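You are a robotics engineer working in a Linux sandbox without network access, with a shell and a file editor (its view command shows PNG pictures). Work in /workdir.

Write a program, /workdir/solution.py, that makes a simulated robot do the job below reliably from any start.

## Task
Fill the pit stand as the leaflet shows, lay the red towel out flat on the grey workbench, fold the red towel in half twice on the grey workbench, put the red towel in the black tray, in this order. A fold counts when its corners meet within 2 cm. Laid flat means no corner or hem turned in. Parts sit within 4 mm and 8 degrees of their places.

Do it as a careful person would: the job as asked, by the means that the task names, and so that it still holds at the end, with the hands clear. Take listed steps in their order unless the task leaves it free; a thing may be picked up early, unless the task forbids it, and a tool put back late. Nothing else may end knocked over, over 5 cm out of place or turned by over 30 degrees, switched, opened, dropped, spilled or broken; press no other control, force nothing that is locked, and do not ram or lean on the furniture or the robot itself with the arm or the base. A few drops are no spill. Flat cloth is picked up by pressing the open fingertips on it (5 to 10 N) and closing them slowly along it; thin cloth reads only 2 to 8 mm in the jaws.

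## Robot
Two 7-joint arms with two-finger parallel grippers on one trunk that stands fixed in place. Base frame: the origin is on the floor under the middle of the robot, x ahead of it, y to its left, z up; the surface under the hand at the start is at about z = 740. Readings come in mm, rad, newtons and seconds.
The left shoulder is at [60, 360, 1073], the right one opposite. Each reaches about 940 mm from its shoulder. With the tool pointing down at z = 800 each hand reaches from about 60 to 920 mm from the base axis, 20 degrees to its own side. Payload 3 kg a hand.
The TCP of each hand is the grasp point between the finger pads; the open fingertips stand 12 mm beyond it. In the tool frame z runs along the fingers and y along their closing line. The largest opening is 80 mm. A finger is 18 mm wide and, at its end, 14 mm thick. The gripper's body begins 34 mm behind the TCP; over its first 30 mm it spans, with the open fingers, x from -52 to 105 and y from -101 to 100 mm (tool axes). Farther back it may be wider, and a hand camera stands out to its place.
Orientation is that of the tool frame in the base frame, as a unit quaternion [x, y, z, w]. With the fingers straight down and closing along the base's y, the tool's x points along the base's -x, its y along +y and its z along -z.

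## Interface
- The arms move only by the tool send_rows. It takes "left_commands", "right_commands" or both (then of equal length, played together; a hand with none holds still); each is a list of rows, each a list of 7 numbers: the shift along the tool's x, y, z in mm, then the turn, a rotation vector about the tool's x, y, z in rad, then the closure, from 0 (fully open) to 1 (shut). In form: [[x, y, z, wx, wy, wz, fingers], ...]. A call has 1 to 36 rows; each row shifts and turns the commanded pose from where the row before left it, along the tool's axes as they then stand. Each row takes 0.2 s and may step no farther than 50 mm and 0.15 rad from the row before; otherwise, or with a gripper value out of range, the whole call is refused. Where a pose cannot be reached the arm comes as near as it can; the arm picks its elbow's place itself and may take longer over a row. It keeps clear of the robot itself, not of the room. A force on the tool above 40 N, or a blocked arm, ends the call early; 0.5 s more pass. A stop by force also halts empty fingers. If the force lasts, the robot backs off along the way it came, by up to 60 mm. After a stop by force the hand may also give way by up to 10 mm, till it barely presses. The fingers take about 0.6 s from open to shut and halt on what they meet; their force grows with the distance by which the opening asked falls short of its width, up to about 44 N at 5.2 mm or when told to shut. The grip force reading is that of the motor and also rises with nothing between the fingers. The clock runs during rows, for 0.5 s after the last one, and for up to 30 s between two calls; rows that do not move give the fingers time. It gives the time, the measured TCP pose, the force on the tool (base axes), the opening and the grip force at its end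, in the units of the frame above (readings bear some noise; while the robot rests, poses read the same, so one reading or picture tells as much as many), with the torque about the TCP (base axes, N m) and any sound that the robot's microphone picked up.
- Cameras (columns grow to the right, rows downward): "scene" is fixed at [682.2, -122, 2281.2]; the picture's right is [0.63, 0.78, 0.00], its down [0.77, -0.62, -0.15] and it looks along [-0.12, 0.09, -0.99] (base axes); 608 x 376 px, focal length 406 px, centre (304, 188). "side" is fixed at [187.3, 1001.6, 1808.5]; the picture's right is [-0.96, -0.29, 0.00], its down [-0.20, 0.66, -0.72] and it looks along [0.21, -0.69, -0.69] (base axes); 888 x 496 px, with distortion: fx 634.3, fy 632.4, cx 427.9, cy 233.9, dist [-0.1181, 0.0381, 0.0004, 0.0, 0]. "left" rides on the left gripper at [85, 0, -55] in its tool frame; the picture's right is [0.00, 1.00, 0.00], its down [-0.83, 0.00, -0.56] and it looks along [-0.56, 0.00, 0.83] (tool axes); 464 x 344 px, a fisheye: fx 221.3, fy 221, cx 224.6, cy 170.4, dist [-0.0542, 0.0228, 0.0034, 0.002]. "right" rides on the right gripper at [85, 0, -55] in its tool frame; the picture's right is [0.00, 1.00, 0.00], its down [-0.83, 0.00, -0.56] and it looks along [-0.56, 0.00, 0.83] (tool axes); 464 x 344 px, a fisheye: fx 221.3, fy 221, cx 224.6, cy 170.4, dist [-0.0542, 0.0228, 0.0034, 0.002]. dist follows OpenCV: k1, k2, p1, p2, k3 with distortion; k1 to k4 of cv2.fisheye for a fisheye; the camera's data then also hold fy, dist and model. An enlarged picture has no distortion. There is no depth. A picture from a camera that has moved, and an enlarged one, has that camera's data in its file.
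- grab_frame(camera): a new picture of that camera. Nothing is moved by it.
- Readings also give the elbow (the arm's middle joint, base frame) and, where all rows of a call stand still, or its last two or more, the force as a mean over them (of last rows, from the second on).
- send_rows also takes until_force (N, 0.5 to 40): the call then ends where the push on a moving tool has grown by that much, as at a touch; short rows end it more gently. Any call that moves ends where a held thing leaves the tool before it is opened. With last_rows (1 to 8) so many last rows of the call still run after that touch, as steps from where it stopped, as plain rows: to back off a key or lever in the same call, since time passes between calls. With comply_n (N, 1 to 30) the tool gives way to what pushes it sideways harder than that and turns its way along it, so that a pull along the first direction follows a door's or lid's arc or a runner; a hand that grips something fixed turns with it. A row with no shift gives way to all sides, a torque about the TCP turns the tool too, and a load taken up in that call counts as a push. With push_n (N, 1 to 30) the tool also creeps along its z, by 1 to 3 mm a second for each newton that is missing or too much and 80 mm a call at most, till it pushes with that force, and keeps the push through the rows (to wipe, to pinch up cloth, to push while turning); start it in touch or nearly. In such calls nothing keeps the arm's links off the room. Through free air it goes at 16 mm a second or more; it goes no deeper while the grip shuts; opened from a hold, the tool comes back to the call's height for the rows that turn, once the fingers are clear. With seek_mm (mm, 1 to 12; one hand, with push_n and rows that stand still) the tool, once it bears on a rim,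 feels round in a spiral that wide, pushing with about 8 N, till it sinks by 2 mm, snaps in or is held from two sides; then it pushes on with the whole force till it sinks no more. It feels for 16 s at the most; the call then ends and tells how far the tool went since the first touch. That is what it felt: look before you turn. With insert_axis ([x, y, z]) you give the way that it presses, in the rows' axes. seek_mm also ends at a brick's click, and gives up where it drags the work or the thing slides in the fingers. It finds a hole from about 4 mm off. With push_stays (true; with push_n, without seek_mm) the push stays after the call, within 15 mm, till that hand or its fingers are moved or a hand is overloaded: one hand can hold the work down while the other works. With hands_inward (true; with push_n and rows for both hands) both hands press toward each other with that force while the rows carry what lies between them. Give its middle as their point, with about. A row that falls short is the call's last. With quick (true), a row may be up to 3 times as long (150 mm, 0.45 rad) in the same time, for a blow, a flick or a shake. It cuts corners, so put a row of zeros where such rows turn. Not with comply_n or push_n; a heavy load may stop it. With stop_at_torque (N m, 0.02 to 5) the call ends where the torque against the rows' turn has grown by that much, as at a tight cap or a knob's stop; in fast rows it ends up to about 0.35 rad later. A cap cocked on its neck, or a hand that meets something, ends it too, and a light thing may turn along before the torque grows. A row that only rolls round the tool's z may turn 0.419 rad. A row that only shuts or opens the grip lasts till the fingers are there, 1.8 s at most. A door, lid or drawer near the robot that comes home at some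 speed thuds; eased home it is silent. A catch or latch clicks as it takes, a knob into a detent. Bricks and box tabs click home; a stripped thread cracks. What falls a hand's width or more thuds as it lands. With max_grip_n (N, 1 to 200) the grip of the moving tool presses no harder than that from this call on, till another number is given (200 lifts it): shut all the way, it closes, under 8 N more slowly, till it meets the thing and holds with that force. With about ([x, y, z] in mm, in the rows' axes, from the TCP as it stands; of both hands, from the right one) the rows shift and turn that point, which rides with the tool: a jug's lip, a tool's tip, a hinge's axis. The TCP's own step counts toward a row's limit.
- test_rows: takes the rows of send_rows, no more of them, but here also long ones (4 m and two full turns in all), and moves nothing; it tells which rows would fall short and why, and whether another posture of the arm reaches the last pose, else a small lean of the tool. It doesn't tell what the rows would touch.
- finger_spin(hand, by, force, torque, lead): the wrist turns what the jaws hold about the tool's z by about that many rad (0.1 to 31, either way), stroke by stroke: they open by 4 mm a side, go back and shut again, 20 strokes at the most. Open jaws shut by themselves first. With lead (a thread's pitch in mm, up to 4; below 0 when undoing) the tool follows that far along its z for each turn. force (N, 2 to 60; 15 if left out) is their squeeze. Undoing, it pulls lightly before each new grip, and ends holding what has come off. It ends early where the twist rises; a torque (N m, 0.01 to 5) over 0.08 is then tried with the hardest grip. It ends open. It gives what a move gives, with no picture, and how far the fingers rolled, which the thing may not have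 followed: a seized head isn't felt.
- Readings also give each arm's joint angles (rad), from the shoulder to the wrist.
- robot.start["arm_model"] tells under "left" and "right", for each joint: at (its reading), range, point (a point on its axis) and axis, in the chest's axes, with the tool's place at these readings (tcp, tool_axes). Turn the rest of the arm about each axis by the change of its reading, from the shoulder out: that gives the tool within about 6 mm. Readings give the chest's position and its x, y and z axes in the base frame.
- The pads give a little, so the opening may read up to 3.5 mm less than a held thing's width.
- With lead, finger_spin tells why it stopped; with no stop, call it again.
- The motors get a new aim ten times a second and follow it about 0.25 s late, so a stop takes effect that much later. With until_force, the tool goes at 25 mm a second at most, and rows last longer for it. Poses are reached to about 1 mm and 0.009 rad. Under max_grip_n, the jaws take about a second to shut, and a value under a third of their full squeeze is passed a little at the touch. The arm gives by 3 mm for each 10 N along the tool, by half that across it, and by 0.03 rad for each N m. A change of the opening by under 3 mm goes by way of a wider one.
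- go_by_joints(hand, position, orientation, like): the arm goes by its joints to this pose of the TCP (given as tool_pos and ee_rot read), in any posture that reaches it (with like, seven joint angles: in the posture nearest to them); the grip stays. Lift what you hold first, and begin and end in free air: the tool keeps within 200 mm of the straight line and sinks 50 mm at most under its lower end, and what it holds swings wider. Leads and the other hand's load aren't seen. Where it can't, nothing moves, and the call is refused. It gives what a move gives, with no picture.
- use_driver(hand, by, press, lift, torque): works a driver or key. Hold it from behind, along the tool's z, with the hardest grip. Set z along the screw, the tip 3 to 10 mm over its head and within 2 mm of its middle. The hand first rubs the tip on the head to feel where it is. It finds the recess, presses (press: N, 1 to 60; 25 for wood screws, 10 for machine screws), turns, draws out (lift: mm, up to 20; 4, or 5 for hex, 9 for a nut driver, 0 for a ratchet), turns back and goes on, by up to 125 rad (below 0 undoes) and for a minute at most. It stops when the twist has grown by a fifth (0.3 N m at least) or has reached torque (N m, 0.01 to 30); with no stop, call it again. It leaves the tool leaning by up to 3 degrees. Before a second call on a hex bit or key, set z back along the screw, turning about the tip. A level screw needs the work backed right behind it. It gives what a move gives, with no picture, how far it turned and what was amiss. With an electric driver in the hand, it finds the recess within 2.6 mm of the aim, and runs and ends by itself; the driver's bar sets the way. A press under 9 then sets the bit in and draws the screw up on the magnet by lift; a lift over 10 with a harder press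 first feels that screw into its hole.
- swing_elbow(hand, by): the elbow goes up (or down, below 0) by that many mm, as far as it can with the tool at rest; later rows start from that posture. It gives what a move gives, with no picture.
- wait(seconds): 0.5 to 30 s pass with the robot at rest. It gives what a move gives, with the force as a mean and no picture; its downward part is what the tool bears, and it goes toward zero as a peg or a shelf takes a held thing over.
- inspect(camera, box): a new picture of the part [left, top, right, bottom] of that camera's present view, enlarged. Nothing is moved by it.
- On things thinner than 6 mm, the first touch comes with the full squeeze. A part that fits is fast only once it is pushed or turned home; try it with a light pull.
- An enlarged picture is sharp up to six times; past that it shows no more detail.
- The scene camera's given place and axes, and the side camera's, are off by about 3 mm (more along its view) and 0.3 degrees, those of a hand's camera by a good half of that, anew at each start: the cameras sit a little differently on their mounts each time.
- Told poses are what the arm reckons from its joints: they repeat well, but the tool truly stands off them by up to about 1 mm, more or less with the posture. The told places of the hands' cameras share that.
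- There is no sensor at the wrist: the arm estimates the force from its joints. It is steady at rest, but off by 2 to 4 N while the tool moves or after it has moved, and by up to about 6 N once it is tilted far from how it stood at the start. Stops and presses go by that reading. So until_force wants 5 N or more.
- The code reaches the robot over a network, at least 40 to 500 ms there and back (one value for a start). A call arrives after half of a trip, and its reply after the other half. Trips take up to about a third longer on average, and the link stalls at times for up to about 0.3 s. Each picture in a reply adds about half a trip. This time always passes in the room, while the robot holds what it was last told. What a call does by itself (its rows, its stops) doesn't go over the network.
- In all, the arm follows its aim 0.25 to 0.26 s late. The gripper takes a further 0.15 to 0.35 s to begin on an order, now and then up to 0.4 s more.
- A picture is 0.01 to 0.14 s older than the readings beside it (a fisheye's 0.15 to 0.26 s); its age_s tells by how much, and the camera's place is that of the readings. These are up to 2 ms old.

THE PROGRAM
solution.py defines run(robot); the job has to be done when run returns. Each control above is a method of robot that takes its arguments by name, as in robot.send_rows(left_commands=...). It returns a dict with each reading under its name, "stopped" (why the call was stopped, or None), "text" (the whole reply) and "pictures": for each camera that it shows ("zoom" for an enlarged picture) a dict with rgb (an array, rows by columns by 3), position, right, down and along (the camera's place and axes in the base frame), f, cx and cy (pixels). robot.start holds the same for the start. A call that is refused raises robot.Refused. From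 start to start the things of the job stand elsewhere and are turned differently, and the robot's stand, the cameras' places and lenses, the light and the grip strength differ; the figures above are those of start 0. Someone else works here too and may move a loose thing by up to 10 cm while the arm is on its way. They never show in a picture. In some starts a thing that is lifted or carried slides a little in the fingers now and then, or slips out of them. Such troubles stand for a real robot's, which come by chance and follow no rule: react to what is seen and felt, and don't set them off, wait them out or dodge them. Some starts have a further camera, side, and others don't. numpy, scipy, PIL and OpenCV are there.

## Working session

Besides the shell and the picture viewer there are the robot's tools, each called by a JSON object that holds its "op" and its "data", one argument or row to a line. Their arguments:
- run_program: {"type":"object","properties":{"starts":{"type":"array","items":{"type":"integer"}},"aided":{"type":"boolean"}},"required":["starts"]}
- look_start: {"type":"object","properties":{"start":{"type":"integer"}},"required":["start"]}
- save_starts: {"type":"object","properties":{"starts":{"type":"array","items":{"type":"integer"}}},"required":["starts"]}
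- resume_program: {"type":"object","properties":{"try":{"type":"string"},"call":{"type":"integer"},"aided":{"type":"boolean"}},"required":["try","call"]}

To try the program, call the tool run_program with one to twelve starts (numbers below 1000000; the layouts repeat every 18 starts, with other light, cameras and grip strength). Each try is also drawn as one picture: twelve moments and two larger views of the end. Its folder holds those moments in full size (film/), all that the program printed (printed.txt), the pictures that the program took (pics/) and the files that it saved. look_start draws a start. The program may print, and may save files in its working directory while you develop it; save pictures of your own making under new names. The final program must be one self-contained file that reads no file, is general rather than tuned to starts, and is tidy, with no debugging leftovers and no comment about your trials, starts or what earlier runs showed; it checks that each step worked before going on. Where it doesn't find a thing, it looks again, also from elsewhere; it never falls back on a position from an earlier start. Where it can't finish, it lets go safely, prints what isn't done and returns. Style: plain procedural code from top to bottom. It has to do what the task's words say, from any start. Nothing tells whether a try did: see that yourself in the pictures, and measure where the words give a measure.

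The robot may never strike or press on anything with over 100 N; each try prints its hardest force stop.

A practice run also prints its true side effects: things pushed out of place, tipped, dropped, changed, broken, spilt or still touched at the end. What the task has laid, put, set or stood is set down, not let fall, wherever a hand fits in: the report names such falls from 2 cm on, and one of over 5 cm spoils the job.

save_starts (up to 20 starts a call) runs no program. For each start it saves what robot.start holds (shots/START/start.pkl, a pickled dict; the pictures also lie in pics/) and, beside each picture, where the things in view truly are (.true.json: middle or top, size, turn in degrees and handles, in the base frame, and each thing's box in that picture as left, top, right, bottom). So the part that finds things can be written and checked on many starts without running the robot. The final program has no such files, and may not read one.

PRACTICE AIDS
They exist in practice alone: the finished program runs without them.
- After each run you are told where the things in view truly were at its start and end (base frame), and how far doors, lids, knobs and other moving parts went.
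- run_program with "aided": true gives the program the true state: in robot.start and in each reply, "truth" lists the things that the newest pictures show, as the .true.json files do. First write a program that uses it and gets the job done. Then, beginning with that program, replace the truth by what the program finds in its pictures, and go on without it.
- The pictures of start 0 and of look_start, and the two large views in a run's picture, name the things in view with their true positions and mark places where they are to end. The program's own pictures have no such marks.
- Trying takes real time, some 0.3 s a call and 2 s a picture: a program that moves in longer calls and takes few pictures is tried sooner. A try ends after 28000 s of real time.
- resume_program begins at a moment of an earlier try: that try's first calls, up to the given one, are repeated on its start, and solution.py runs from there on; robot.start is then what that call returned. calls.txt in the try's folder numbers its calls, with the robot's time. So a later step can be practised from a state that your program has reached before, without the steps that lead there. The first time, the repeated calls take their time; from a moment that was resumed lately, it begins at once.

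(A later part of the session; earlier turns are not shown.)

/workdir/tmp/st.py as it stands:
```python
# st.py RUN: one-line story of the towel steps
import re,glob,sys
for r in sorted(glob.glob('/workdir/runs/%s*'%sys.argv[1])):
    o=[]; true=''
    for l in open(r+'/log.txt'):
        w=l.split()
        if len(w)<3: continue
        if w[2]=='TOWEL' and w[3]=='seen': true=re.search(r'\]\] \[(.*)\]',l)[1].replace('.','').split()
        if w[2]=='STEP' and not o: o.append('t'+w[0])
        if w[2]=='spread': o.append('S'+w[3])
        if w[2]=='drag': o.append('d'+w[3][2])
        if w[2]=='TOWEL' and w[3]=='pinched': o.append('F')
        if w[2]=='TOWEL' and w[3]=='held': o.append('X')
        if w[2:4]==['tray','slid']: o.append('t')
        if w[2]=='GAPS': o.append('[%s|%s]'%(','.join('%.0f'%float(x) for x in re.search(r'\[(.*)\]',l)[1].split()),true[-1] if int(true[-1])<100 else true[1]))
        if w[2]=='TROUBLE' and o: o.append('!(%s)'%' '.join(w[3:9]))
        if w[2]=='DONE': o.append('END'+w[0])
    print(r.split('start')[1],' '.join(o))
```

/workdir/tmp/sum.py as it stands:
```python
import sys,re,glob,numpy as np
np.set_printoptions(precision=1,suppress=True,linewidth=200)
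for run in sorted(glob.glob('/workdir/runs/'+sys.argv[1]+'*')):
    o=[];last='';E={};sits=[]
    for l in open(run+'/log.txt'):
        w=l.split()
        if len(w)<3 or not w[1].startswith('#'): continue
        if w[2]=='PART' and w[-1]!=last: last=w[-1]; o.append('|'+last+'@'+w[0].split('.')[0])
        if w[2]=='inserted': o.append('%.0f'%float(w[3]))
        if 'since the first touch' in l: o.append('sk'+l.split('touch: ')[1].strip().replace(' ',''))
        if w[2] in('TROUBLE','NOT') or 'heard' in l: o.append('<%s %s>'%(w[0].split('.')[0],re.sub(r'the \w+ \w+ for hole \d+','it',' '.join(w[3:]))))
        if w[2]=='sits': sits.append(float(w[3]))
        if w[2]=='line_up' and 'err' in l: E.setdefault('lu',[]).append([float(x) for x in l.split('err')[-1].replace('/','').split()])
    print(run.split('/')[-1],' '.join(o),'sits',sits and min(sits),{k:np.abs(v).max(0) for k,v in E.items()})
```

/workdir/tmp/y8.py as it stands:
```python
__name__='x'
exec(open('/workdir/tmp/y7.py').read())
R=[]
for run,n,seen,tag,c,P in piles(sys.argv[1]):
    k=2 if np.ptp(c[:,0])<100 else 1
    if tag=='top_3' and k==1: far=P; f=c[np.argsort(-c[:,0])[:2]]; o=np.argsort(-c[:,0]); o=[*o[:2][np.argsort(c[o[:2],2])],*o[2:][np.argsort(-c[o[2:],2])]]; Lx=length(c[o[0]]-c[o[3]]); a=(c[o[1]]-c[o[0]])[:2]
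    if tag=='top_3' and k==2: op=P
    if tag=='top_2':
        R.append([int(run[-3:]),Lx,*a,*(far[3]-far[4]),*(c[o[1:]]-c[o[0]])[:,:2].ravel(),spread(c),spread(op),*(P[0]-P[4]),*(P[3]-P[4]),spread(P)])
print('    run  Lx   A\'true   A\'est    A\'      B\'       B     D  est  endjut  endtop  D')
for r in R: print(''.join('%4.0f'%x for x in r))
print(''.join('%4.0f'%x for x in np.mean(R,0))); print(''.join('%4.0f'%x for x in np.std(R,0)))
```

{"op": "run_program", "data": {
  "starts": [150,151,152,153,154,155,156,159,161,162,165,167],
  "aided": true
}}

```text
start 150: the program ran to its end; ended at 1042 s after 587 calls; force stops 0; side effects: none; picture: runs/040_start150/film.png
truly, at the start (base frame, mm): pit stand middle [347.0, 393.0, 751.0], turned -91.0 degrees; red oil tube middle [540.0, 24.0, 779.0], turned 47.0 degrees; yellow oil tube middle [661.0, 339.0, 779.0], turned -126.0 degrees; green oil tube middle [667.0, 290.0, 779.0], turned -157.0 degrees; hard case battery middle [601.0, 156.0, 769.0], turned 86.0 degrees; hard case battery middle [394.0, 214.0, 769.0], turned 71.0 degrees; purple nut driver middle [496.0, 290.0, 754.0], turned -90.0 degrees; orange nut driver middle [496.0, 386.0, 754.0], turned -90.0 degrees; teal nut driver middle [496.0, 194.0, 754.0], turned -90.0 degrees; pink nut driver middle [496.0, 338.0, 754.0], turned -90.0 degrees; silver nut driver middle [496.0, 242.0, 754.0], turned -90.0 degrees; red towel middle [681.0, -319.0, 758.0], its own corners [[659.0, -302.0, 743.0], [576.0, -370.0, 743.0], [800.0, -406.0, 744.0], [726.0, -185.0, 744.0]], 36% lying open; grey workbench top [670.0, 40.0, 740.0], turned 90.0 degrees; towel tray top [383.0, -277.0, 744.0], turned -92.0 degrees; pit kit board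 middle [530.0, 290.0, 743.0], turned -90.0 degrees; black tray middle [383.0, -277.0, 755.0], turned -92.0 degrees
truly, at the end (base frame, mm): pit stand middle [347.0, 393.0, 751.0], turned -91.0 degrees; red oil tube middle [374.0, 471.0, 784.0], turned -93.0 degrees; yellow oil tube middle [373.0, 428.0, 784.0], turned -122.0 degrees; green oil tube middle [372.0, 386.0, 784.0], turned -97.0 degrees; hard case battery middle [372.0, 346.0, 774.0], turned -91.0 degrees; hard case battery middle [372.0, 308.0, 774.0], turned 89.0 degrees; purple nut driver middle [320.0, 479.0, 791.0], turned 149.0 degrees; orange nut driver middle [320.0, 436.0, 791.0], turned 90.0 degrees; teal nut driver middle [320.0, 393.0, 791.0], turned 29.0 degrees; pink nut driver middle [319.0, 350.0, 791.0], turned 29.0 degrees; silver nut driver middle [318.0, 307.0, 791.0], turned 29.0 degrees; red towel middle [379.0, -292.0, 755.0], its own corners [[457.0, -230.0, 747.0], [464.0, -230.0, 753.0], [467.0, -231.0, 758.0], [452.0, -227.0, 769.0]], 27% lying open; grey workbench top [670.0, 40.0, 740.0], turned 90.0 degrees; towel tray top [381.0, -280.0, 744.0], turned -93.0 degrees; black tray middle [381.0, -280.0, 755.0], turned -93.0 degrees
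The stand is filled, and the towel lies folded in the tray, its corners about 15 mm apart.

start 151: the program ran to its end; ended at 2391 s after 1238 calls; force stops 0; side effects: none; picture: runs/040_start151/film.png
truly, at the start (base frame, mm): pit stand middle [394.0, 264.0, 751.0], turned -85.0 degrees; red oil tube middle [500.0, 91.0, 779.0], turned 121.0 degrees; yellow oil tube middle [576.0, 465.0, 779.0], turned -32.0 degrees; green oil tube middle [559.0, 65.0, 779.0], turned 178.0 degrees; hard case battery middle [669.0, 254.0, 775.0], turned 131.0 degrees; hard case battery middle [704.0, 345.0, 769.0], turned -166.0 degrees; purple nut driver middle [546.0, 240.0, 754.0], turned -90.0 degrees; orange nut driver middle [546.0, 336.0, 754.0], turned -90.0 degrees; teal nut driver middle [546.0, 144.0, 754.0], turned -90.0 degrees; pink nut driver middle [546.0, 288.0, 754.0], turned -90.0 degrees; silver nut driver middle [546.0, 192.0, 754.0], turned -90.0 degrees; red towel middle [723.0, -408.0, 759.0], its own corners [[709.0, -388.0, 743.0], [619.0, -460.0, 743.0], [827.0, -511.0, 744.0], [744.0, -276.0, 743.0]], 35% lying open; grey workbench top [720.0, -10.0, 740.0], turned 90.0 degrees; towel tray top [438.0, -249.0, 744.0], turned -93.0 degrees; pit kit board middle [580.0, 240.0, 743.0], turned -90.0 degrees; black tray middle [438.0, -249.0, 755.0], turned -93.0 degrees
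truly, at the end (base frame, mm): pit stand middle [395.0, 263.0, 751.0], turned -85.0 degrees; red oil tube middle [413.0, 344.0, 784.0], turned 127.0 degrees; yellow oil tube middle [417.0, 301.0, 784.0], turned 52.0 degrees; green oil tube middle [422.0, 260.0, 784.0], turned -127.0 degrees; hard case battery middle [424.0, 219.0, 774.0], turned -85.0 degrees; hard case battery middle [428.0, 182.0, 774.0], turned -85.0 degrees; purple nut driver middle [359.0, 346.0, 791.0], turned 155.0 degrees; orange nut driver middle [363.0, 303.0, 791.0], turned 35.0 degrees; teal nut driver middle [367.0, 260.0, 791.0], turned -25.0 degrees; pink nut driver middle [371.0, 218.0, 791.0], turned 35.0 degrees; silver nut driver middle [375.0, 175.0, 791.0], turned -26.0 degrees; red towel middle [437.0, -258.0, 756.0], its own corners [[516.0, -205.0, 769.0], [533.0, -212.0, 759.0], [525.0, -216.0, 753.0], [531.0, -202.0, 747.0]], 27% lying open; grey workbench top [720.0, -10.0, 740.0], turned 90.0 degrees; towel tray top [431.0, -250.0, 744.0], turned -94.0 degrees; black tray middle [431.0, -250.0, 755.0], turned -94.0 degrees
The stand is filled, and the towel lies folded in the tray, its corners about 17 mm apart.

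start 152: the program ran to its end; ended at 722 s after 384 calls; force stops 0; side effects: none; picture: runs/040_start152/film.png
truly, at the start (base frame, mm): pit stand middle [436.0, 435.0, 751.0], turned -81.0 degrees; red oil tube middle [534.0, 42.0, 779.0], turned -47.0 degrees; yellow oil tube middle [592.0, 502.0, 779.0], turned -127.0 degrees; green oil tube middle [678.0, 362.0, 785.0], turned 145.0 degrees; hard case battery middle [504.0, 181.0, 769.0], turned -31.0 degrees; hard case battery middle [536.0, 504.0, 769.0], turned 175.0 degrees; purple nut driver middle [596.0, 340.0, 754.0], turned -88.0 degrees; orange nut driver middle [593.0, 436.0, 754.0], turned -88.0 degrees; teal nut driver middle [600.0, 244.0, 754.0], turned -88.0 degrees; pink nut driver middle [595.0, 388.0, 754.0], turned -88.0 degrees; silver nut driver middle [598.0, 292.0, 754.0], turned -88.0 degrees; red towel middle [791.0, -252.0, 758.0], its own corners [[771.0, -233.0, 743.0], [684.0, -299.0, 743.0], [910.0, -342.0, 744.0], [828.0, -100.0, 744.0]], 38% lying open; grey workbench top [770.0, 90.0, 740.0], turned 90.0 degrees; towel tray top [515.0, -200.0, 744.0], turned -85.0 degrees; black tray middle [515.0, -200.0, 755.0], turned -85.0 degrees; pit kit board middle [630.0, 342.0, 743.0], turned -88.0 degrees
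truly, at the end (base frame, mm): pit stand middle [435.0, 435.0, 751.0], turned -81.0 degrees; red oil tube middle [448.0, 516.0, 784.0], turned 55.0 degrees; yellow oil tube middle [455.0, 474.0, 784.0], turned -71.0 degrees; green oil tube middle [462.0, 432.0, 784.0], turned -145.0 degrees; hard case battery middle [468.0, 393.0, 774.0], turned 99.0 degrees; hard case battery middle [474.0, 356.0, 774.0], turned 99.0 degrees; purple nut driver middle [394.0, 515.0, 791.0], turned -141.0 degrees; orange nut driver middle [401.0, 473.0, 791.0], turned -21.0 degrees; teal nut driver middle [407.0, 431.0, 791.0], turned -21.0 degrees; pink nut driver middle [414.0, 388.0, 791.0], turned -21.0 degrees; silver nut driver middle [421.0, 345.0, 791.0], turned 39.0 degrees; red towel middle [791.0, -252.0, 758.0], its own corners [[771.0, -233.0, 743.0], [684.0, -299.0, 743.0], [910.0, -342.0, 744.0], [828.0, -100.0, 744.0]], 38% lying open; grey workbench top [770.0, 90.0, 740.0], turned 90.0 degrees; towel tray top [515.0, -200.0, 744.0], turned -85.0 degrees; black tray middle [515.0, -200.0, 755.0], turned -85.0 degrees
Stopped, because no hand can get at the silver driver for hole 10. Not done: seat the silver driver for hole 10; lay the towel flat; fold it once; fold it again; put it in the tray, with the tray at its place.

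start 153: the program ran to its end; ended at 1970 s after 1068 calls; force stops 0; side effects: none; picture: runs/040_start153/film.png
truly, at the start (base frame, mm): pit stand middle [355.0, 290.0, 751.0], turned -90.0 degrees; red oil tube middle [630.0, 122.0, 779.0], turned 15.0 degrees; yellow oil tube middle [665.0, 214.0, 779.0], turned 144.0 degrees; green oil tube middle [678.0, 304.0, 779.0], turned 95.0 degrees; hard case battery middle [275.0, 328.0, 769.0], turned 21.0 degrees; hard case battery middle [681.0, 389.0, 769.0], turned 72.0 degrees; purple nut driver middle [496.0, 290.0, 754.0], turned -90.0 degrees; orange nut driver middle [496.0, 386.0, 754.0], turned -90.0 degrees; teal nut driver middle [496.0, 194.0, 754.0], turned -90.0 degrees; pink nut driver middle [496.0, 338.0, 754.0], turned -90.0 degrees; silver nut driver middle [496.0, 242.0, 754.0], turned -90.0 degrees; red towel middle [686.0, -309.0, 758.0], its own corners [[666.0, -287.0, 743.0], [573.0, -346.0, 743.0], [814.0, -394.0, 744.0], [749.0, -175.0, 744.0]], 37% lying open; grey workbench top [670.0, 40.0, 740.0], turned 90.0 degrees; towel tray top [395.0, -267.0, 744.0], turned -87.0 degrees; pit kit board middle [530.0, 290.0, 743.0], turned -90.0 degrees; orange t-shirt middle [670.0, 534.0, 775.0], its own corners (two of the hem, then the upper outer ends) [[674.0, 615.0, 742.0], [693.0, 539.0, 741.0], [571.0, 518.0, 741.0], [743.0, 595.0, 743.0]], the middle of its top edge [617.0, 442.0, 742.0], 17% lying open
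truly, at the end (base frame, mm): pit stand middle [355.0, 290.0, 751.0], turned -90.0 degrees; red oil tube middle [380.0, 368.0, 784.0], turned 104.0 degrees; yellow oil tube middle [380.0, 326.0, 784.0], turned 172.0 degrees; green oil tube middle [381.0, 284.0, 784.0], turned 130.0 degrees; hard case battery middle [381.0, 206.0, 774.0], turned 90.0 degrees; hard case battery middle [381.0, 244.0, 774.0], turned -90.0 degrees; purple nut driver middle [327.0, 376.0, 791.0], turned 90.0 degrees; orange nut driver middle [327.0, 333.0, 791.0], turned 29.0 degrees; teal nut driver middle [327.0, 290.0, 791.0], turned 30.0 degrees; pink nut driver middle [327.0, 247.0, 791.0], turned 30.0 degrees; silver nut driver middle [327.0, 204.0, 791.0], turned -30.0 degrees; red towel middle [396.0, -272.0, 755.0], its own corners [[456.0, -196.0, 765.0], [471.0, -197.0, 758.0], [469.0, -200.0, 752.0], [467.0, -196.0, 747.0]], 27% lying open; grey workbench top [670.0, 40.0, 740.0], turned 90.0 degrees; towel tray top [393.0, -268.0, 744.0], turned -87.0 degrees; black tray middle [393.0, -268.0, 755.0], turned -87.0 degrees
The stand is filled, and the towel lies folded in the tray, its corners about 15 mm apart.

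start 154: the program ran to its end; ended at 1013 s after 519 calls; force stops 0; side effects: none; picture: runs/040_start154/film.png
truly, at the start (base frame, mm): pit stand middle [338.0, 290.0, 751.0], turned -95.0 degrees; red oil tube middle [637.0, 399.0, 779.0], turned -152.0 degrees; yellow oil tube middle [581.0, 153.0, 779.0], turned 77.0 degrees; green oil tube middle [492.0, 132.0, 779.0], turned 115.0 degrees; hard case battery middle [588.0, 93.0, 769.0], turned -4.0 degrees; hard case battery middle [677.0, 289.0, 769.0], turned 3.0 degrees; purple nut driver middle [496.0, 340.0, 754.0], turned -90.0 degrees; orange nut driver middle [496.0, 436.0, 754.0], turned -90.0 degrees; teal nut driver middle [496.0, 244.0, 754.0], turned -90.0 degrees; pink nut driver middle [496.0, 388.0, 754.0], turned -90.0 degrees; silver nut driver middle [496.0, 292.0, 754.0], turned -90.0 degrees; red towel middle [680.0, -238.0, 760.0], its own corners [[657.0, -218.0, 743.0], [593.0, -320.0, 743.0], [814.0, -295.0, 744.0], [676.0, -93.0, 744.0]], 37% lying open; grey workbench top [670.0, 90.0, 740.0], turned 90.0 degrees; towel tray top [394.0, -277.0, 744.0], turned -84.0 degrees; black tray middle [394.0, -277.0, 755.0], turned -84.0 degrees; pit kit board middle [530.0, 340.0, 743.0], turned -90.0 degrees
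truly, at the end (base frame, mm): pit stand middle [338.0, 290.0, 751.0], turned -95.0 degrees; red oil tube middle [371.0, 365.0, 784.0], turned -110.0 degrees; yellow oil tube middle [367.0, 323.0, 784.0], turned 61.0 degrees; green oil tube middle [363.0, 281.0, 784.0], turned 154.0 degrees; hard case battery middle [356.0, 204.0, 774.0], turned 85.0 degrees; hard case battery middle [360.0, 241.0, 774.0], turned 85.0 degrees; purple nut driver middle [318.0, 378.0, 791.0], turned 25.0 degrees; orange nut driver middle [314.0, 335.0, 791.0], turned 25.0 degrees; teal nut driver middle [310.0, 293.0, 791.0], turned 25.0 degrees; pink nut driver middle [306.0, 250.0, 791.0], turned 25.0 degrees; silver nut driver middle [303.0, 207.0, 791.0], turned 25.0 degrees; red towel middle [398.0, -273.0, 756.0], its own corners [[464.0, -184.0, 747.0], [468.0, -189.0, 752.0], [461.0, -197.0, 760.0], [448.0, -195.0, 768.0]], 28% lying open; grey workbench top [670.0, 90.0, 740.0], turned 90.0 degrees; towel tray top [393.0, -274.0, 744.0], turned -83.0 degrees; black tray middle [393.0, -274.0, 755.0], turned -83.0 degrees
The stand is filled, and the towel lies folded in the tray, its corners about 22 mm apart.

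start 155: the program ran to its end; ended at 2347 s after 1154 calls; force stops 0; side effects: none; picture: runs/040_start155/film.png
truly, at the start (base frame, mm): pit stand middle [407.0, 298.0, 751.0], turned -95.0 degrees; red oil tube middle [706.0, 58.0, 779.0], turned -171.0 degrees; yellow oil tube middle [693.0, 219.0, 779.0], turned -133.0 degrees; green oil tube middle [598.0, 27.0, 779.0], turned 68.0 degrees; hard case battery middle [521.0, 443.0, 769.0], turned 21.0 degrees; hard case battery middle [711.0, 327.0, 769.0], turned -136.0 degrees; purple nut driver middle [546.0, 240.0, 754.0], turned -90.0 degrees; orange nut driver middle [546.0, 336.0, 754.0], turned -90.0 degrees; teal nut driver middle [546.0, 144.0, 754.0], turned -90.0 degrees; pink nut driver middle [546.0, 288.0, 754.0], turned -90.0 degrees; silver nut driver middle [546.0, 192.0, 754.0], turned -90.0 degrees; red towel middle [717.0, -341.0, 759.0], its own corners [[699.0, -321.0, 743.0], [611.0, -387.0, 743.0], [825.0, -440.0, 744.0], [767.0, -205.0, 743.0]], 37% lying open; grey workbench top [720.0, -10.0, 740.0], turned 90.0 degrees; towel tray top [446.0, -360.0, 744.0], turned -95.0 degrees; pit kit board middle [580.0, 240.0, 743.0], turned -90.0 degrees; pit stand leaflet middle [855.0, 156.0, 873.0], turned -91.0 degrees
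truly, at the end (base frame, mm): pit stand middle [407.0, 298.0, 751.0], turned -95.0 degrees; red oil tube middle [440.0, 373.0, 784.0], turned -84.0 degrees; yellow oil tube middle [437.0, 331.0, 784.0], turned -97.0 degrees; green oil tube middle [432.0, 289.0, 784.0], turned 139.0 degrees; hard case battery middle [429.0, 249.0, 774.0], turned 85.0 degrees; hard case battery middle [425.0, 212.0, 774.0], turned -95.0 degrees; purple nut driver middle [388.0, 386.0, 791.0], turned -155.0 degrees; orange nut driver middle [384.0, 343.0, 791.0], turned 24.0 degrees; teal nut driver middle [379.0, 301.0, 791.0], turned -35.0 degrees; pink nut driver middle [375.0, 257.0, 791.0], turned 24.0 degrees; silver nut driver middle [371.0, 215.0, 791.0], turned -36.0 degrees; red towel middle [419.0, -372.0, 756.0], its own corners [[504.0, -312.0, 760.0], [505.0, -312.0, 755.0], [498.0, -308.0, 750.0], [497.0, -312.0, 776.0]], 26% lying open; grey workbench top [720.0, -10.0, 740.0], turned 90.0 degrees; towel tray top [437.0, -359.0, 744.0], turned -96.0 degrees; black tray middle [437.0, -359.0, 755.0], turned -96.0 degrees
The stand is filled, and the towel lies folded in the tray, its corners about 10 mm apart.

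start 156: the program ran to its end; ended at 1430 s after 723 calls; force stops 0; side effects: none; picture: runs/040_start156/film.png
truly, at the start (base frame, mm): pit stand middle [458.0, 304.0, 751.0], turned 82.0 degrees; red oil tube middle [488.0, 3.0, 779.0], turned 92.0 degrees; yellow oil tube middle [756.0, 224.0, 779.0], turned 127.0 degrees; green oil tube middle [678.0, 88.0, 779.0], turned -8.0 degrees; hard case battery middle [777.0, 343.0, 769.0], turned 23.0 degrees; hard case battery middle [702.0, 137.0, 756.0], turned 154.0 degrees; purple nut driver middle [596.0, 290.0, 754.0], turned -90.0 degrees; orange nut driver middle [596.0, 386.0, 754.0], turned -90.0 degrees; teal nut driver middle [596.0, 194.0, 754.0], turned -90.0 degrees; pink nut driver middle [596.0, 338.0, 754.0], turned -90.0 degrees; silver nut driver middle [596.0, 242.0, 754.0], turned -90.0 degrees; red towel middle [786.0, -249.0, 758.0], its own corners [[753.0, -239.0, 743.0], [704.0, -335.0, 743.0], [933.0, -281.0, 744.0], [779.0, -100.0, 744.0]], 37% lying open; grey workbench top [770.0, 40.0, 740.0], turned 90.0 degrees; towel tray top [500.0, -246.0, 744.0], turned -84.0 degrees; pit kit board middle [630.0, 290.0, 743.0], turned -90.0 degrees; black tray middle [500.0, -246.0, 755.0], turned -84.0 degrees
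truly, at the end (base frame, mm): pit stand middle [458.0, 304.0, 751.0], turned 82.0 degrees; red oil tube middle [421.0, 230.0, 784.0], turned 143.0 degrees; yellow oil tube middle [427.0, 272.0, 784.0], turned 37.0 degrees; green oil tube middle [433.0, 314.0, 784.0], turned -25.0 degrees; hard case battery middle [438.0, 353.0, 774.0], turned -98.0 degrees; hard case battery middle [444.0, 391.0, 774.0], turned 82.0 degrees; purple nut driver middle [473.0, 215.0, 791.0], turned 82.0 degrees; orange nut driver middle [480.0, 257.0, 791.0], turned -158.0 degrees; teal nut driver middle [486.0, 300.0, 791.0], turned 142.0 degrees; pink nut driver middle [492.0, 342.0, 791.0], turned -38.0 degrees; silver nut driver middle [498.0, 385.0, 791.0], turned -158.0 degrees; red towel middle [503.0, -247.0, 755.0], its own corners [[573.0, -171.0, 747.0], [576.0, -172.0, 753.0], [580.0, -176.0, 758.0], [561.0, -174.0, 775.0]], 26% lying open; grey workbench top [770.0, 40.0, 740.0], turned 90.0 degrees; towel tray top [493.0, -244.0, 744.0], turned -85.0 degrees; black tray middle [493.0, -244.0, 755.0], turned -85.0 degrees
The stand is filled, and the towel lies folded in the tray, its corners about 15 mm apart.

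start 159: the program ran to its end; ended at 2803 s after 1498 calls; force stops 0; side effects: towel tray was pushed out of place; picture: runs/040_start159/film.png
truly, at the start (base frame, mm): pit stand middle [351.0, 114.0, 751.0], turned -102.0 degrees; red oil tube middle [364.0, 268.0, 779.0], turned 78.0 degrees; yellow oil tube middle [423.0, 361.0, 779.0], turned -43.0 degrees; green oil tube middle [670.0, 334.0, 753.0], turned -80.0 degrees; hard case battery middle [648.0, 236.0, 769.0], turned -18.0 degrees; hard case battery middle [614.0, 44.0, 769.0], turned 69.0 degrees; purple nut driver middle [496.0, 190.0, 754.0], turned -90.0 degrees; orange nut driver middle [496.0, 286.0, 754.0], turned -90.0 degrees; teal nut driver middle [496.0, 94.0, 754.0], turned -90.0 degrees; pink nut driver middle [496.0, 238.0, 754.0], turned -90.0 degrees; silver nut driver middle [496.0, 142.0, 754.0], turned -90.0 degrees; red towel middle [692.0, -433.0, 758.0], its own corners [[673.0, -415.0, 743.0], [582.0, -474.0, 743.0], [805.0, -529.0, 744.0], [739.0, -288.0, 744.0]], 37% lying open; grey workbench top [670.0, -60.0, 740.0], turned 90.0 degrees; towel tray top [413.0, -332.0, 744.0], turned -93.0 degrees; black tray middle [413.0, -332.0, 755.0], turned -93.0 degrees; pit kit board middle [530.0, 190.0, 743.0], turned -90.0 degrees
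truly, at the end (base frame, mm): pit stand middle [348.0, 114.0, 751.0], turned -103.0 degrees; red oil tube middle [392.0, 184.0, 784.0], turned 63.0 degrees; yellow oil tube middle [381.0, 143.0, 784.0], turned -67.0 degrees; green oil tube middle [373.0, 102.0, 784.0], turned -176.0 degrees; hard case battery middle [363.0, 63.0, 774.0], turned 77.0 degrees; hard case battery middle [355.0, 26.0, 774.0], turned -103.0 degrees; purple nut driver middle [340.0, 205.0, 791.0], turned -163.0 degrees; orange nut driver middle [331.0, 162.0, 791.0], turned -44.0 degrees; teal nut driver middle [321.0, 120.0, 791.0], turned -43.0 degrees; pink nut driver middle [312.0, 79.0, 791.0], turned -44.0 degrees; silver nut driver middle [302.0, 37.0, 791.0], turned -43.0 degrees; red towel middle [395.0, -125.0, 756.0], its own corners [[283.0, -74.0, 747.0], [298.0, -81.0, 749.0], [481.0, -81.0, 746.0], [462.0, -99.0, 743.0]], 29% lying open; grey workbench top [670.0, -60.0, 740.0], turned 90.0 degrees; towel tray top [411.0, -547.0, 744.0], turned -93.0 degrees
TimeoutError()

start 161: the program ran to its end; ended at 1764 s after 1030 calls; force stops 0; side effects: none; picture: runs/040_start161/film.png
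truly, at the start (base frame, mm): pit stand middle [342.0, 185.0, 751.0], turned 82.0 degrees; red oil tube middle [655.0, 54.0, 779.0], turned -23.0 degrees; yellow oil tube middle [660.0, 168.0, 779.0], turned 30.0 degrees; green oil tube middle [602.0, 191.0, 785.0], turned -96.0 degrees; hard case battery middle [383.0, 349.0, 769.0], turned 97.0 degrees; hard case battery middle [556.0, -6.0, 769.0], turned 130.0 degrees; purple nut driver middle [496.0, 190.0, 754.0], turned -90.0 degrees; orange nut driver middle [496.0, 286.0, 754.0], turned -90.0 degrees; teal nut driver middle [496.0, 94.0, 754.0], turned -90.0 degrees; pink nut driver middle [496.0, 238.0, 754.0], turned -90.0 degrees; silver nut driver middle [496.0, 142.0, 754.0], turned -90.0 degrees; red towel middle [671.0, -391.0, 759.0], its own corners [[648.0, -380.0, 743.0], [589.0, -477.0, 743.0], [809.0, -439.0, 744.0], [651.0, -240.0, 744.0]], 38% lying open; grey workbench top [670.0, -60.0, 740.0], turned 90.0 degrees; towel tray top [386.0, -367.0, 744.0], turned -92.0 degrees; pit kit board middle [530.0, 190.0, 743.0], turned -90.0 degrees; pit stand leaflet middle [795.0, 92.0, 873.0], turned -90.0 degrees
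truly, at the end (base frame, mm): pit stand middle [342.0, 185.0, 751.0], turned 82.0 degrees; red oil tube middle [306.0, 111.0, 784.0], turned 1.0 degrees; yellow oil tube middle [311.0, 153.0, 784.0], turned -55.0 degrees; green oil tube middle [318.0, 195.0, 784.0], turned 1.0 degrees; hard case battery middle [328.0, 272.0, 774.0], turned -97.0 degrees; hard case battery middle [323.0, 234.0, 774.0], turned -98.0 degrees; purple nut driver middle [358.0, 97.0, 791.0], turned -159.0 degrees; orange nut driver middle [365.0, 139.0, 791.0], turned 142.0 degrees; teal nut driver middle [370.0, 182.0, 791.0], turned 142.0 degrees; pink nut driver middle [376.0, 224.0, 791.0], turned 141.0 degrees; silver nut driver middle [381.0, 267.0, 791.0], turned 142.0 degrees; red towel middle [398.0, -377.0, 757.0], its own corners [[485.0, -319.0, 747.0], [487.0, -321.0, 752.0], [486.0, -321.0, 757.0], [470.0, -325.0, 766.0]], 26% lying open; grey workbench top [670.0, -60.0, 740.0], turned 90.0 degrees; towel tray top [384.0, -374.0, 744.0], turned -93.0 degrees; black tray middle [384.0, -374.0, 755.0], turned -93.0 degrees
The stand is filled, and the towel lies folded in the tray, its corners about 17 mm apart.

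start 162: the program ran to its end; ended at 2229 s after 1183 calls; force stops 0; side effects: none; picture: runs/040_start162/film.png
truly, at the start (base frame, mm): pit stand middle [379.0, 261.0, 751.0], turned -93.0 degrees; red oil tube middle [669.0, 347.0, 785.0], turned -147.0 degrees; yellow oil tube middle [491.0, 424.0, 779.0], turned -97.0 degrees; green oil tube middle [648.0, 21.0, 779.0], turned -144.0 degrees; hard case battery middle [595.0, -4.0, 769.0], turned 101.0 degrees; hard case battery middle [709.0, 110.0, 769.0], turned 22.0 degrees; purple nut driver middle [546.0, 240.0, 754.0], turned -90.0 degrees; orange nut driver middle [546.0, 336.0, 754.0], turned -90.0 degrees; teal nut driver middle [546.0, 144.0, 754.0], turned -90.0 degrees; pink nut driver middle [546.0, 288.0, 754.0], turned -90.0 degrees; silver nut driver middle [546.0, 192.0, 754.0], turned -90.0 degrees; red towel middle [719.0, -340.0, 758.0], its own corners [[694.0, -332.0, 743.0], [641.0, -429.0, 743.0], [859.0, -381.0, 744.0], [698.0, -188.0, 744.0]], 38% lying open; grey workbench top [720.0, -10.0, 740.0], turned 90.0 degrees; towel tray top [439.0, -352.0, 744.0], turned -89.0 degrees; black tray middle [439.0, -352.0, 755.0], turned -89.0 degrees; pit kit board middle [580.0, 240.0, 743.0], turned -90.0 degrees
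truly, at the end (base frame, mm): pit stand middle [377.0, 261.0, 751.0], turned -92.0 degrees; red oil tube middle [406.0, 338.0, 784.0], turned -106.0 degrees; yellow oil tube middle [404.0, 296.0, 784.0], turned -130.0 degrees; green oil tube middle [403.0, 254.0, 784.0], turned -103.0 degrees; hard case battery middle [402.0, 214.0, 774.0], turned -92.0 degrees; hard case battery middle [400.0, 176.0, 774.0], turned 88.0 degrees; purple nut driver middle [351.0, 348.0, 791.0], turned 148.0 degrees; orange nut driver middle [351.0, 305.0, 791.0], turned 28.0 degrees; teal nut driver middle [349.0, 262.0, 791.0], turned -32.0 degrees; pink nut driver middle [348.0, 219.0, 791.0], turned 28.0 degrees; silver nut driver middle [347.0, 176.0, 791.0], turned -32.0 degrees; red towel middle [413.0, -376.0, 756.0], its own corners [[486.0, -304.0, 747.0], [489.0, -307.0, 753.0], [497.0, -309.0, 759.0], [480.0, -303.0, 775.0]], 27% lying open; grey workbench top [720.0, -10.0, 740.0], turned 90.0 degrees; towel tray top [431.0, -355.0, 744.0], turned -89.0 degrees; black tray middle [431.0, -355.0, 755.0], turned -89.0 degrees
The stand is filled, and the towel lies folded in the tray, its corners about 16 mm apart.

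start 165: the program ran to its end; ended at 1414 s after 719 calls; force stops 0; side effects: none; picture: runs/040_start165/film.png
truly, at the start (base frame, mm): pit stand middle [326.0, 386.0, 751.0], turned -86.0 degrees; red oil tube middle [520.0, 205.0, 779.0], turned -15.0 degrees; yellow oil tube middle [646.0, 307.0, 779.0], turned 105.0 degrees; green oil tube middle [576.0, 413.0, 785.0], turned -38.0 degrees; hard case battery middle [683.0, 374.0, 769.0], turned 145.0 degrees; hard case battery middle [410.0, 178.0, 769.0], turned -75.0 degrees; purple nut driver middle [496.0, 340.0, 754.0], turned -90.0 degrees; orange nut driver middle [496.0, 436.0, 754.0], turned -90.0 degrees; teal nut driver middle [496.0, 244.0, 754.0], turned -90.0 degrees; pink nut driver middle [496.0, 388.0, 754.0], turned -90.0 degrees; silver nut driver middle [496.0, 292.0, 754.0], turned -90.0 degrees; red towel middle [699.0, -229.0, 759.0], its own corners [[665.0, -208.0, 743.0], [618.0, -326.0, 743.0], [835.0, -288.0, 744.0], [668.0, -76.0, 744.0]], 42% lying open; grey workbench top [670.0, 90.0, 740.0], turned 90.0 degrees; towel tray top [393.0, -282.0, 744.0], turned -96.0 degrees; black tray middle [393.0, -282.0, 755.0], turned -96.0 degrees; pit kit board middle [530.0, 340.0, 743.0], turned -90.0 degrees
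truly, at the end (base frame, mm): pit stand middle [325.0, 384.0, 751.0], turned -86.0 degrees; red oil tube middle [345.0, 464.0, 784.0], turned -71.0 degrees; yellow oil tube middle [349.0, 422.0, 784.0], turned 171.0 degrees; green oil tube middle [352.0, 380.0, 784.0], turned 80.0 degrees; hard case battery middle [354.0, 341.0, 774.0], turned -86.0 degrees; hard case battery middle [357.0, 302.0, 774.0], turned -86.0 degrees; purple nut driver middle [291.0, 468.0, 791.0], turned 154.0 degrees; orange nut driver middle [294.0, 425.0, 791.0], turned -26.0 degrees; teal nut driver middle [298.0, 383.0, 791.0], turned 94.0 degrees; pink nut driver middle [300.0, 339.0, 791.0], turned 34.0 degrees; silver nut driver middle [304.0, 297.0, 791.0], turned 34.0 degrees; red towel middle [373.0, -296.0, 757.0], its own corners [[464.0, -245.0, 760.0], [458.0, -238.0, 755.0], [458.0, -235.0, 747.0], [448.0, -237.0, 778.0]], 26% lying open; grey workbench top [670.0, 90.0, 740.0], turned 90.0 degrees; towel tray top [389.0, -283.0, 744.0], turned -97.0 degrees; black tray middle [389.0, -283.0, 755.0], turned -97.0 degrees
The stand is filled, and the towel lies folded in the tray, its corners about 23 mm apart.

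start 167: the program ran to its end; ended at 966 s after 541 calls; force stops 0; side effects: none; picture: runs/040_start167/film.png
truly, at the start (base frame, mm): pit stand middle [332.0, 299.0, 751.0], turned -95.0 degrees; red oil tube middle [669.0, 175.0, 779.0], turned 86.0 degrees; yellow oil tube middle [480.0, 156.0, 779.0], turned 0.0 degrees; green oil tube middle [672.0, 223.0, 779.0], turned 12.0 degrees; hard case battery middle [586.0, 377.0, 775.0], turned -158.0 degrees; hard case battery middle [649.0, 355.0, 769.0], turned 6.0 degrees; purple nut driver middle [496.0, 290.0, 754.0], turned -90.0 degrees; orange nut driver middle [496.0, 386.0, 754.0], turned -90.0 degrees; teal nut driver middle [496.0, 194.0, 754.0], turned -90.0 degrees; pink nut driver middle [496.0, 338.0, 754.0], turned -90.0 degrees; silver nut driver middle [496.0, 242.0, 754.0], turned -90.0 degrees; red towel middle [686.0, -277.0, 758.0], its own corners [[669.0, -256.0, 743.0], [577.0, -317.0, 743.0], [793.0, -378.0, 743.0], [739.0, -134.0, 744.0]], 37% lying open; grey workbench top [670.0, 40.0, 740.0], turned 90.0 degrees; towel tray top [398.0, -271.0, 744.0], turned -80.0 degrees; black tray middle [398.0, -271.0, 755.0], turned -80.0 degrees; pit kit board middle [530.0, 290.0, 743.0], turned -90.0 degrees
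truly, at the end (base frame, mm): pit stand middle [331.0, 298.0, 751.0], turned -95.0 degrees; red oil tube middle [363.0, 374.0, 784.0], turned -154.0 degrees; yellow oil tube middle [360.0, 332.0, 784.0], turned -34.0 degrees; green oil tube middle [357.0, 289.0, 784.0], turned 146.0 degrees; hard case battery middle [350.0, 212.0, 774.0], turned -95.0 degrees; hard case battery middle [354.0, 251.0, 774.0], turned 85.0 degrees; purple nut driver middle [311.0, 387.0, 791.0], turned 145.0 degrees; orange nut driver middle [307.0, 343.0, 791.0], turned 145.0 degrees; teal nut driver middle [304.0, 301.0, 791.0], turned 25.0 degrees; pink nut driver middle [300.0, 258.0, 791.0], turned 25.0 degrees; silver nut driver middle [296.0, 215.0, 791.0], turned 25.0 degrees; red towel middle [387.0, -283.0, 757.0], its own corners [[452.0, -208.0, 747.0], [453.0, -205.0, 752.0], [466.0, -206.0, 757.0], [446.0, -206.0, 772.0]], 27% lying open; grey workbench top [670.0, 40.0, 740.0], turned 90.0 degrees; towel tray top [397.0, -270.0, 744.0], turned -80.0 degrees; black tray middle [397.0, -270.0, 755.0], turned -80.0 degrees
The stand is filled, and the towel lies folded in the tray, its corners about 18 mm apart.
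```

```bash
cd /workdir; export OMP_NUM_THREADS=1; python3 tmp/st.py 040; python3 tmp/y8.py 040; python3 tmp/z2.py 040; python3 tmp/sum.py 040 | sed 's/ sk\[[^]]*\]//g' | cut -c1-600
```

```text
150 t619.7 t dr S1 F [14,8|10] F [16,14|13] t [16,14|13] X [16|15] t [16|16] END1041.8
151 t556.2 t dr S1 F [15,3|9] F [20,29|13] dr !(stopped in row 7 (right hand):) dr S1 S1 S1 S1 S1 F [12,6|12] F [20,34|18] dr S1 S1 S1 S1 F [23,4|22] S0 F [9,5|12] F [23,9|20] dr S1 S1 S1 F [12,11|15] F [15,11|19] t [15,11|19] X [18|18] t [18|18] END2390.8
152 END721.4
153 t659.6 t dr S1 F [8,5|10] F [19,27|14] dr S1 F [13,9|12] F [27,25|14] dr S1 S1 S1 !(the towel is no longer where) S1 S1 S1 F [11,4|11] F [16,11|11] t [16,11|11] X [14|15] t [14|15] END1970.0
154 t614.4 t S1 F [16,4|12] F [11,14|10] t [11,14|10] X [22|21] t [22|21] END1012.4
155 t692.7 t dr S1 F [10,8|11] F [19,28|14] dr S1 F [31,12|21] S0 F [13,1|15] F [17,30|17] dr S1 S1 S1 F [10,7|8] F [23,27|21] dr S1 S1 S1 S1 F [19,4|17] F [12,16|9] t [12,16|9] X [10|9] t [10|8] END2347.3
156 t688.1 t dr dr dr dr dr S1 S1 S1 S1 F [14,4|11] F [14,18|17] t [14,18|17] X [15|19] t [15|19] END1430.2
159 t855.2 t dr S1 F [5,3|7] F [21,30|23] dr S1 S1 dr dr dr S1 S1 dr S1 dr dr dr S1 dr S1 S1 F [11,5|10] F [18,25|19] dr dl dr S1 !(the towel is no longer where) S1 S1 F [13,4|11] F [42|12] dr dr
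161 t668.1 t dr dr dr dr S1 dr S1 F [12,7|12] F [13|11] t [13|11] X [17|13] dr dr t S1 S1 S1 F [5,7|8] F [16|17] !(the hand met something at the) [16|17] t [16|17] X [17|17] t [17|17] END1764.3
162 t611.5 t S1 F [10,6|11] F [17,34|18] dr S1 S1 F [8,2|10] F [18,26|19] dr S1 S1 S1 S1 !(stopped in row 11 (left hand):) dl S1 F [9,6|7] F [19,21|16] dr S1 S1 S1 F [20,3|13] F [16,17|16] t [16,17|16] X [16|18] t [16|18] END2228.6
165 t616.8 t S1 F [9,5|10] F [24,12|21] dr S1 S1 S1 F [11,3|11] F [16,13|11] t [16,13|11] X [22|19] t [22|18] END1413.7
167 t600.1 t S1 F [5,8|8] F [17,18|18] t [17,18|18] X [18|20] t [18|20] END966.4
    run  Lx   A'true   A'est    A'      B'       B     D  est  endjut  endtop  D
 150 296   3   6   1   6   3   5  10   9  -2   4  13  16   6  -6  -2   0  14
 151 294   2  -1   0   0   3  -1   6  11  -2   8  13  20   7 -21  -7 -12  29
 151 314  -3   1  -1  -5  -1   4  -2  12 -13  13  18  20  13 -20  -6 -12  35
 151 316   4  -5   0  -2   2  -2   0   7 -18   0  20  22   0  -1  -2  -9   9
 151 295  -1 -12  -3 -10   0 -13   4   3 -11   2  19  15   0  -1   0 -11  11
 153 298  -1   5   0   4  -1   4   5  13  -6   8  14  19   5 -14  -7  -3  27
 153 298  -2   8   0   8   1   6   2  14  -5  11  14  27   9  -9  -3  -2  25
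 153 295   0   5   0   2   2   4   1  10  -9   5  11  16   0   7   0  -3  11
 154 294  -3   0  -3  -1   0  -2  -2   3 -10  -2  10  11   0  -1 -11  -8  14
 155 295  -3  10   0   6  -3   8   6  13  -2  11  14  19  17 -13   2  -6  28
 155 317   3   1   0   0   5   2   2  12  -9  -1  17  17   8 -20  -5 -11  29
 155 316  -4   4  -1   3  -2   6  17  12   4  11  21  23  15 -11   3   1  27
 155 317   3   1   1  -2   5   3   2   9  -3   5   9  12   2 -11  -7  -3  16
 156 293   3   5   1   0   3   6   7   9  -9   4  17  14   2 -13  -4  -5  18
 159 295   1   3   0   1   2   5  22   8   9  10  23  21  19  -9  10  -2  29
 159 319   2   5   0   1   3   8  17   8   6   4  19  18  14  -4   9   2  26
 162 297  -3   2  -2   2  -2   1  10  12  -8  10  18  17  14 -19  -4  -8  34
 162 316   2   3   1   0   3   4  16  10   0   6  19  18  12 -17  -2  -9  26
 162 317   1   7   0   4   0   8   0  16  -8  11  16  19   4 -12  -3  -7  20
 162 295  -1   1  -1   0   1   0   9   2  -6  -3  16  16   6 -15  -1  -9  17
 165 298   3   6   3   4   3   6   5   8 -15   2  21  25   0   5   0  -6  12
 165 315   0   1   0  -3   0   2   6   5  -5   3  11  16   6 -10   4  -7  13
 167 296  -2   8   0   6  -2   9  12  13  -6  10  18  17   7  -3   1   1  18
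 157 304   0   3  -0   1   1   3   7  10  -6   6  16  18   7  -9  -2  -6  21
   5  10   2   5   1   4   2   5   6   4   6   5   4   4   6   8   5   4   8
040_150 (-90, 0) turn  38 [ 2.  5.  9. 10. -3.  4.] pinch [-0.  1.] d [  4.  -5.   1. -11.  -2.  -2.] 13 15
040_151 (-90, 0) turn  30 [  0. -13.   4.   3. -11.   2.] pinch [ 1. -1.] d [ -6.  -1.  -2. -13.  -4.  -6.] 19 18
040_153 (-90, 0) turn  30 [ 2.  4.  1. 10. -9.  5.] pinch [-1. -0.] d [ -0.  -7.   3. -11.  -2.  -4.] 11 15
040_154 (-90, 0) turn  42 [ -0.  -2.  -2.   3. -10.  -1.] pinch [-0. -1.] d [  3.  -3.  -3. -16.  -7.  -9.] 10 21
040_155 (-90, 0) turn  31 [ 5.  3.  2.  9. -3.  5.] pinch [-1. -1.] d [  3.  -7.   4. -13.   3.  -9.] 9 9
040_156 (-90, 0) turn  40 [ 3.  6.  7.  9. -9.  4.] pinch [-1. -1.] d [ -0.  -7.  -0. -15.  -2.  -5.] 17 19
040_161 (-90, 0) turn  49 [-1. -3.  3.  4. -5.  7.] pinch [-1. -6.] d [ -1.  -1.  -3.  -8.  -7. -12.] 11 13
040_161 (-90, 0) turn  37 [ 4.  8.  6. 10. -9.  1.] pinch [-0. -1.] d [ -3.  -9.  -4. -11.  -6.  -7.] 17 17
040_162 (-90, 0) turn  37 [ 1. -0.  9.  1. -6. -3.] pinch [-0. -1.] d [ 1. -3.  2. -7.  0.  4.] 16 18
040_165 (90, 0) turn  39 [ 0.  2.  6.  5. -5.  3.] pinch [-0. -2.] d [ -0.  -6.   1. -15.  -5.  -6.] 11 19
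040_167 (-90, 0) turn  39 [-2.  9. 12. 13. -6. 10.] pinch [-0. -1.] d [  3.  -6.   1. -14.  -0.  -6.] 18 20
[ 38.2   1.    3.1   5.5   9.   -6.2   3.7  -0.1  -5.6   1.1 -12.6  -2.3  -6.2]
[5.3 2.1 5.9 3.8 3.6 2.8 3.3 2.8 2.5 2.6 2.7 3.  3.9]
040_start150 |1@54 -1 |2@95 -0 |3@135 -0 |4@175 -0 |5@212 -1 |6@246 -0 |7@306 14 |8@424 -1 |9@483 0 |10@545 -0 sits 0.48 {'lu': array([1.6, 2.1, 2.1, 1. ])}
040_start151 |1@49 -1 |2@89 -1 |3@125 14 |4@169 -1 |5@204 13 |6@247 -1 |7@315 -1 |8@375 1 |9@436 -0 |10@496 -0 <857 stopped in row 7 (right hand): the held thing left the tool; the commanded pose is now the measured one> sits 0.35 {'lu': array([3.4, 2. , 1.2, 1. ])}
040_start152 |1@48 -1 |2@86 -1 |3@119 -1 |4@152 13 |5@187 13 |6@242 0 |7@339 15 |8@442 15 |9@519 <533 it is not in the left hand> 1 |10@609 -1 <686 no hand can get at it> <686 no hand can get at it> <686 no hand can get at it> <686 no hand can get at it> <686 no hand can get at it> <686 no hand can get at it> <686 no hand can get at it> <686 no hand can get at it> sits 0.22 {'lu': array([1.4, 1. , 1.5, 1. ])}
040_start153 |1@53 -0 |2@96 -0 |3@140 -0 |4@184 -0 |5@252 -1 |6@291 0 |7@355 <368 it is not in the left hand> -1 |8@458 -0 |9@527 -0 |10@593 0 <1463 the towel is no longer where it was> sits 0.43 {'lu': array([3.4, 1.5, 1.7, 2. ])}
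040_start154 |1@56 -2 |2@94 -2 |3@138 -1 |4@186 -0 |5@227 13 |6@272 17 |7@342 -0 |8@410 -0 |9@475 -0 |10@542 -1 sits 0.46 {'lu': array([0.8, 0.7, 1.3, 2. ])}
040_start155 |1@85 -1 |2@127 -1 |3@167 -1 |4@209 14 |5@253 13 |6@294 <311 it is not in the right hand> <346 stopped (right hand): the held thing left the tool; the commanded pose is now the measured one> 0 |7@426 -1 |8@495 -0 |9@559 -1 |10@624 -1 sits 0.44 {'lu': array([1.1, 1.1, 2. , 1. ])}
040_start156 |1@52 -0 |2@94 -1 |3@137 -1 |4@177 -0 |5@218 13 |6@295 -0 |7@359 -0 |8@429 -1 |9@493 -0 |10@558 -0 |6@628 sits 0.27 {'lu': array([1.7, 1.6, 1.5, 2. ])}
040_start159 |1@61 -1 |2@108 -1 |3@150 14 |4@267 -0 |5@304 14 |6@349 -0 |7@426 <442 the hand met something on its way down to it> <512 go_by_joints heard: thud> <512 stopped (right hand): the held thing left the tool; the commanded pose is now the measured one> <556 go_by_joints heard: thud> <557 stopped (right hand): the held thing left the tool; the commanded pose is now the measured one> -0 |8@642 -0 |9@711 1 |10@784 -0 <2424 the towel is no longer where it was> sits 0.51 {'lu': array([1.6, 1.4, 1.2, 1. ])}
040_start161 |1@54 -0 |2@93 -1 |3@134 13 |4@177 15 |5@208 14 |6@246 <291 stopped (left hand): the held thing left the tool; the commanded pose is now the measured one> 0 |7@366 -0 |8@428 0 |9@489 1 |10@554 0 |6@621 <1644 the hand met something at the rim of the tray> sits 0.16 {'lu': array([2.1, 1.3, 1.7, 1. ])}
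040_start162 |1@56 13 |2@101 14 |3@144 14 |4@195 15 |5@237 -1 |6@273 -1 |7@339 0 |8@401 -0 |9@463 14 |10@543 -0 <1454 stopped in row 11 (left hand): the held thing left the tool; the commanded pose is now the measured one> sits 0.39 {'lu': array([1.2, 1.5, 1.9, 1. ])}
040_start165 |1@51 -1 |2@87 -1 |3@127 -2 |4@169 14 |5@226 -1 |6@260 15 |7@320 17 -0 |8@417 -1 |9@486 1 |10@547 -0 sits 0.52 {'lu': array([2. , 1.7, 1.4, 1. ])}
040_start167 |1@52 -0 |2@93 -1 |3@133 -1 |4@179 14 |5@221 -1 |6@257 -0 |7@327 0 |8@386 -0 |9@449 15 |10@534 -0 sits 0.44 {'lu': array([3. , 2.3, 1.4, 1. ])}
```

```bash
cd /workdir && export OMP_NUM_THREADS=1; tmp/lg 040_start152 600 722 'line_up' | cut -c1-200 | uniq | head -50; tmp/lg 040_start161 615 670 | cut -c1-160 | head -30
```

```text
75 606.6 #319 >> send_rows stopped in row 9 (right hand): touch
75 606.6 #319 inserted 0.6290082379958903 [0.3 1.5 2.1] 15.9
76 609.9 #322 sits 0.67 pink driver 9
76 609.9 #322 PART silver driver 10
76 609.9 #322 plan [((6.7), 'left', 'right', 180, 0, None)]
77 622.2 #326 find silver driver 10 left 0.69 (([600.1, 288.4, 754.3]), ([-1., -0., 0.]))
78 629.2 #331 held left [0.7, 0.7, 0.64, 0.7, 0.57] w 17.6 [42. -0.1 11.6] [-57.3 -0.2 -2.1] err -3.3 -0.4 3.4 / -2
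79 639.6 #337 held left [0.73, 0.65, 0.45, 0.75, 0.42] w 17.6 [45.3 0.1 6.1] [-57.3 -0.1 0.2] err 0.2 -0.3 -0.6 / 0
80 639.6 #338 taker [0.82, 0.82, 0.81, 0.82] err 0.2 -0.3 -0.6 / 0 ['err 0.4 0.6 -0.2 / -1', 'err 0.4 0.6 -0.2 / -1', 'err 2.4 1.0 -1.0 / -1', 'err -1.3 0.3 0.5 / -0']
81 660.0 #351 held right [0.87, 0.87, 0.87, 0.76, 0.65] w 15.9 [ 1.3 -0.5 80.1] [ -0.4 -0.3 -57.3] err -0.4 -1.3 -0.3 / -1
83 666.0 #355 >> send_rows stopped in row 10 (right hand): touch
83 666.0 #355 inserted -0.6948946482591509 [1.1 1.1 0.5] 15.9
84 669.2 #358 sits 0.63 silver driver 10
86 677.3 #363 sits 0.95 red tube 1
87 677.3 #364 sits 0.93 yellow tube 2
88 677.3 #365 sits 0.95 green tube 3
89 677.3 #366 sits 0.98 black battery 4
90 677.3 #367 sits 0.94 black battery 5
91 677.3 #368 sits 0.71 purple driver 6
92 677.3 #369 sits 0.73 orange driver 7
93 677.3 #370 sits 0.77 teal driver 8
94 677.3 #371 sits 0.80 pink driver 9
95 677.3 #372 sits 0.22 silver driver 10
95 677.3 #372 PART silver driver 10
96 686.1 #383 find silver driver 10 scene 0.49 (([494.4, 430.6, 748.3]), ([-0.1, 1. , 0. ]))
96 686.1 #383 TROUBLE no hand can get at the silver driver 10
96 686.1 #383 PART silver driver 10
96 686.1 #383 TROUBLE no hand can get at the silver driver 10
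96 686.1 #383 PART silver driver 10
96 686.1 #383 TROUBLE no hand can get at the silver driver 10
96 686.1 #383 PART silver driver 10
96 686.1 #383 TROUBLE no hand can get at the silver driver 10
96 686.1 #383 PART silver driver 10
96 686.1 #383 TROUBLE no hand can get at the silver driver 10
96 686.1 #383 PART silver driver 10
96 686.1 #383 TROUBLE no hand can get at the silver driver 10
96 686.1 #383 PART silver driver 10
96 686.1 #383 TROUBLE no hand can get at the silver driver 10
96 686.1 #383 PART silver driver 10
96 686.1 #383 TROUBLE no hand can get at the silver driver 10
96 721.4 #384 DONE
84 617.6 #359 sits 0.66 silver driver 10
86 621.8 #362 sits 0.99 red tube 1
87 621.8 #363 sits 0.99 yellow tube 2
88 621.8 #364 sits 0.94 green tube 3
89 621.8 #365 sits 0.96 black battery 4
90 621.8 #366 sits 0.88 black battery 5
91 621.8 #367 sits 0.16 purple driver 6
92 621.8 #368 sits 0.73 orange driver 7
93 621.8 #369 sits 0.66 teal driver 8
94 621.8 #370 sits 0.64 pink driver 9
95 621.8 #371 sits 0.42 silver driver 10
96 634.2 #387 find purple driver 6 scene 0.50 None
97 634.2 #396 find purple driver 6 side 0.00 None
98 652.1 #403 find purple driver 6 left 0.37 None
99 657.1 #408 find purple driver 6 left 0.36 None
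100 668.1 #414 find purple driver 6 right 0.36 None
100 668.1 #414 STEP
```

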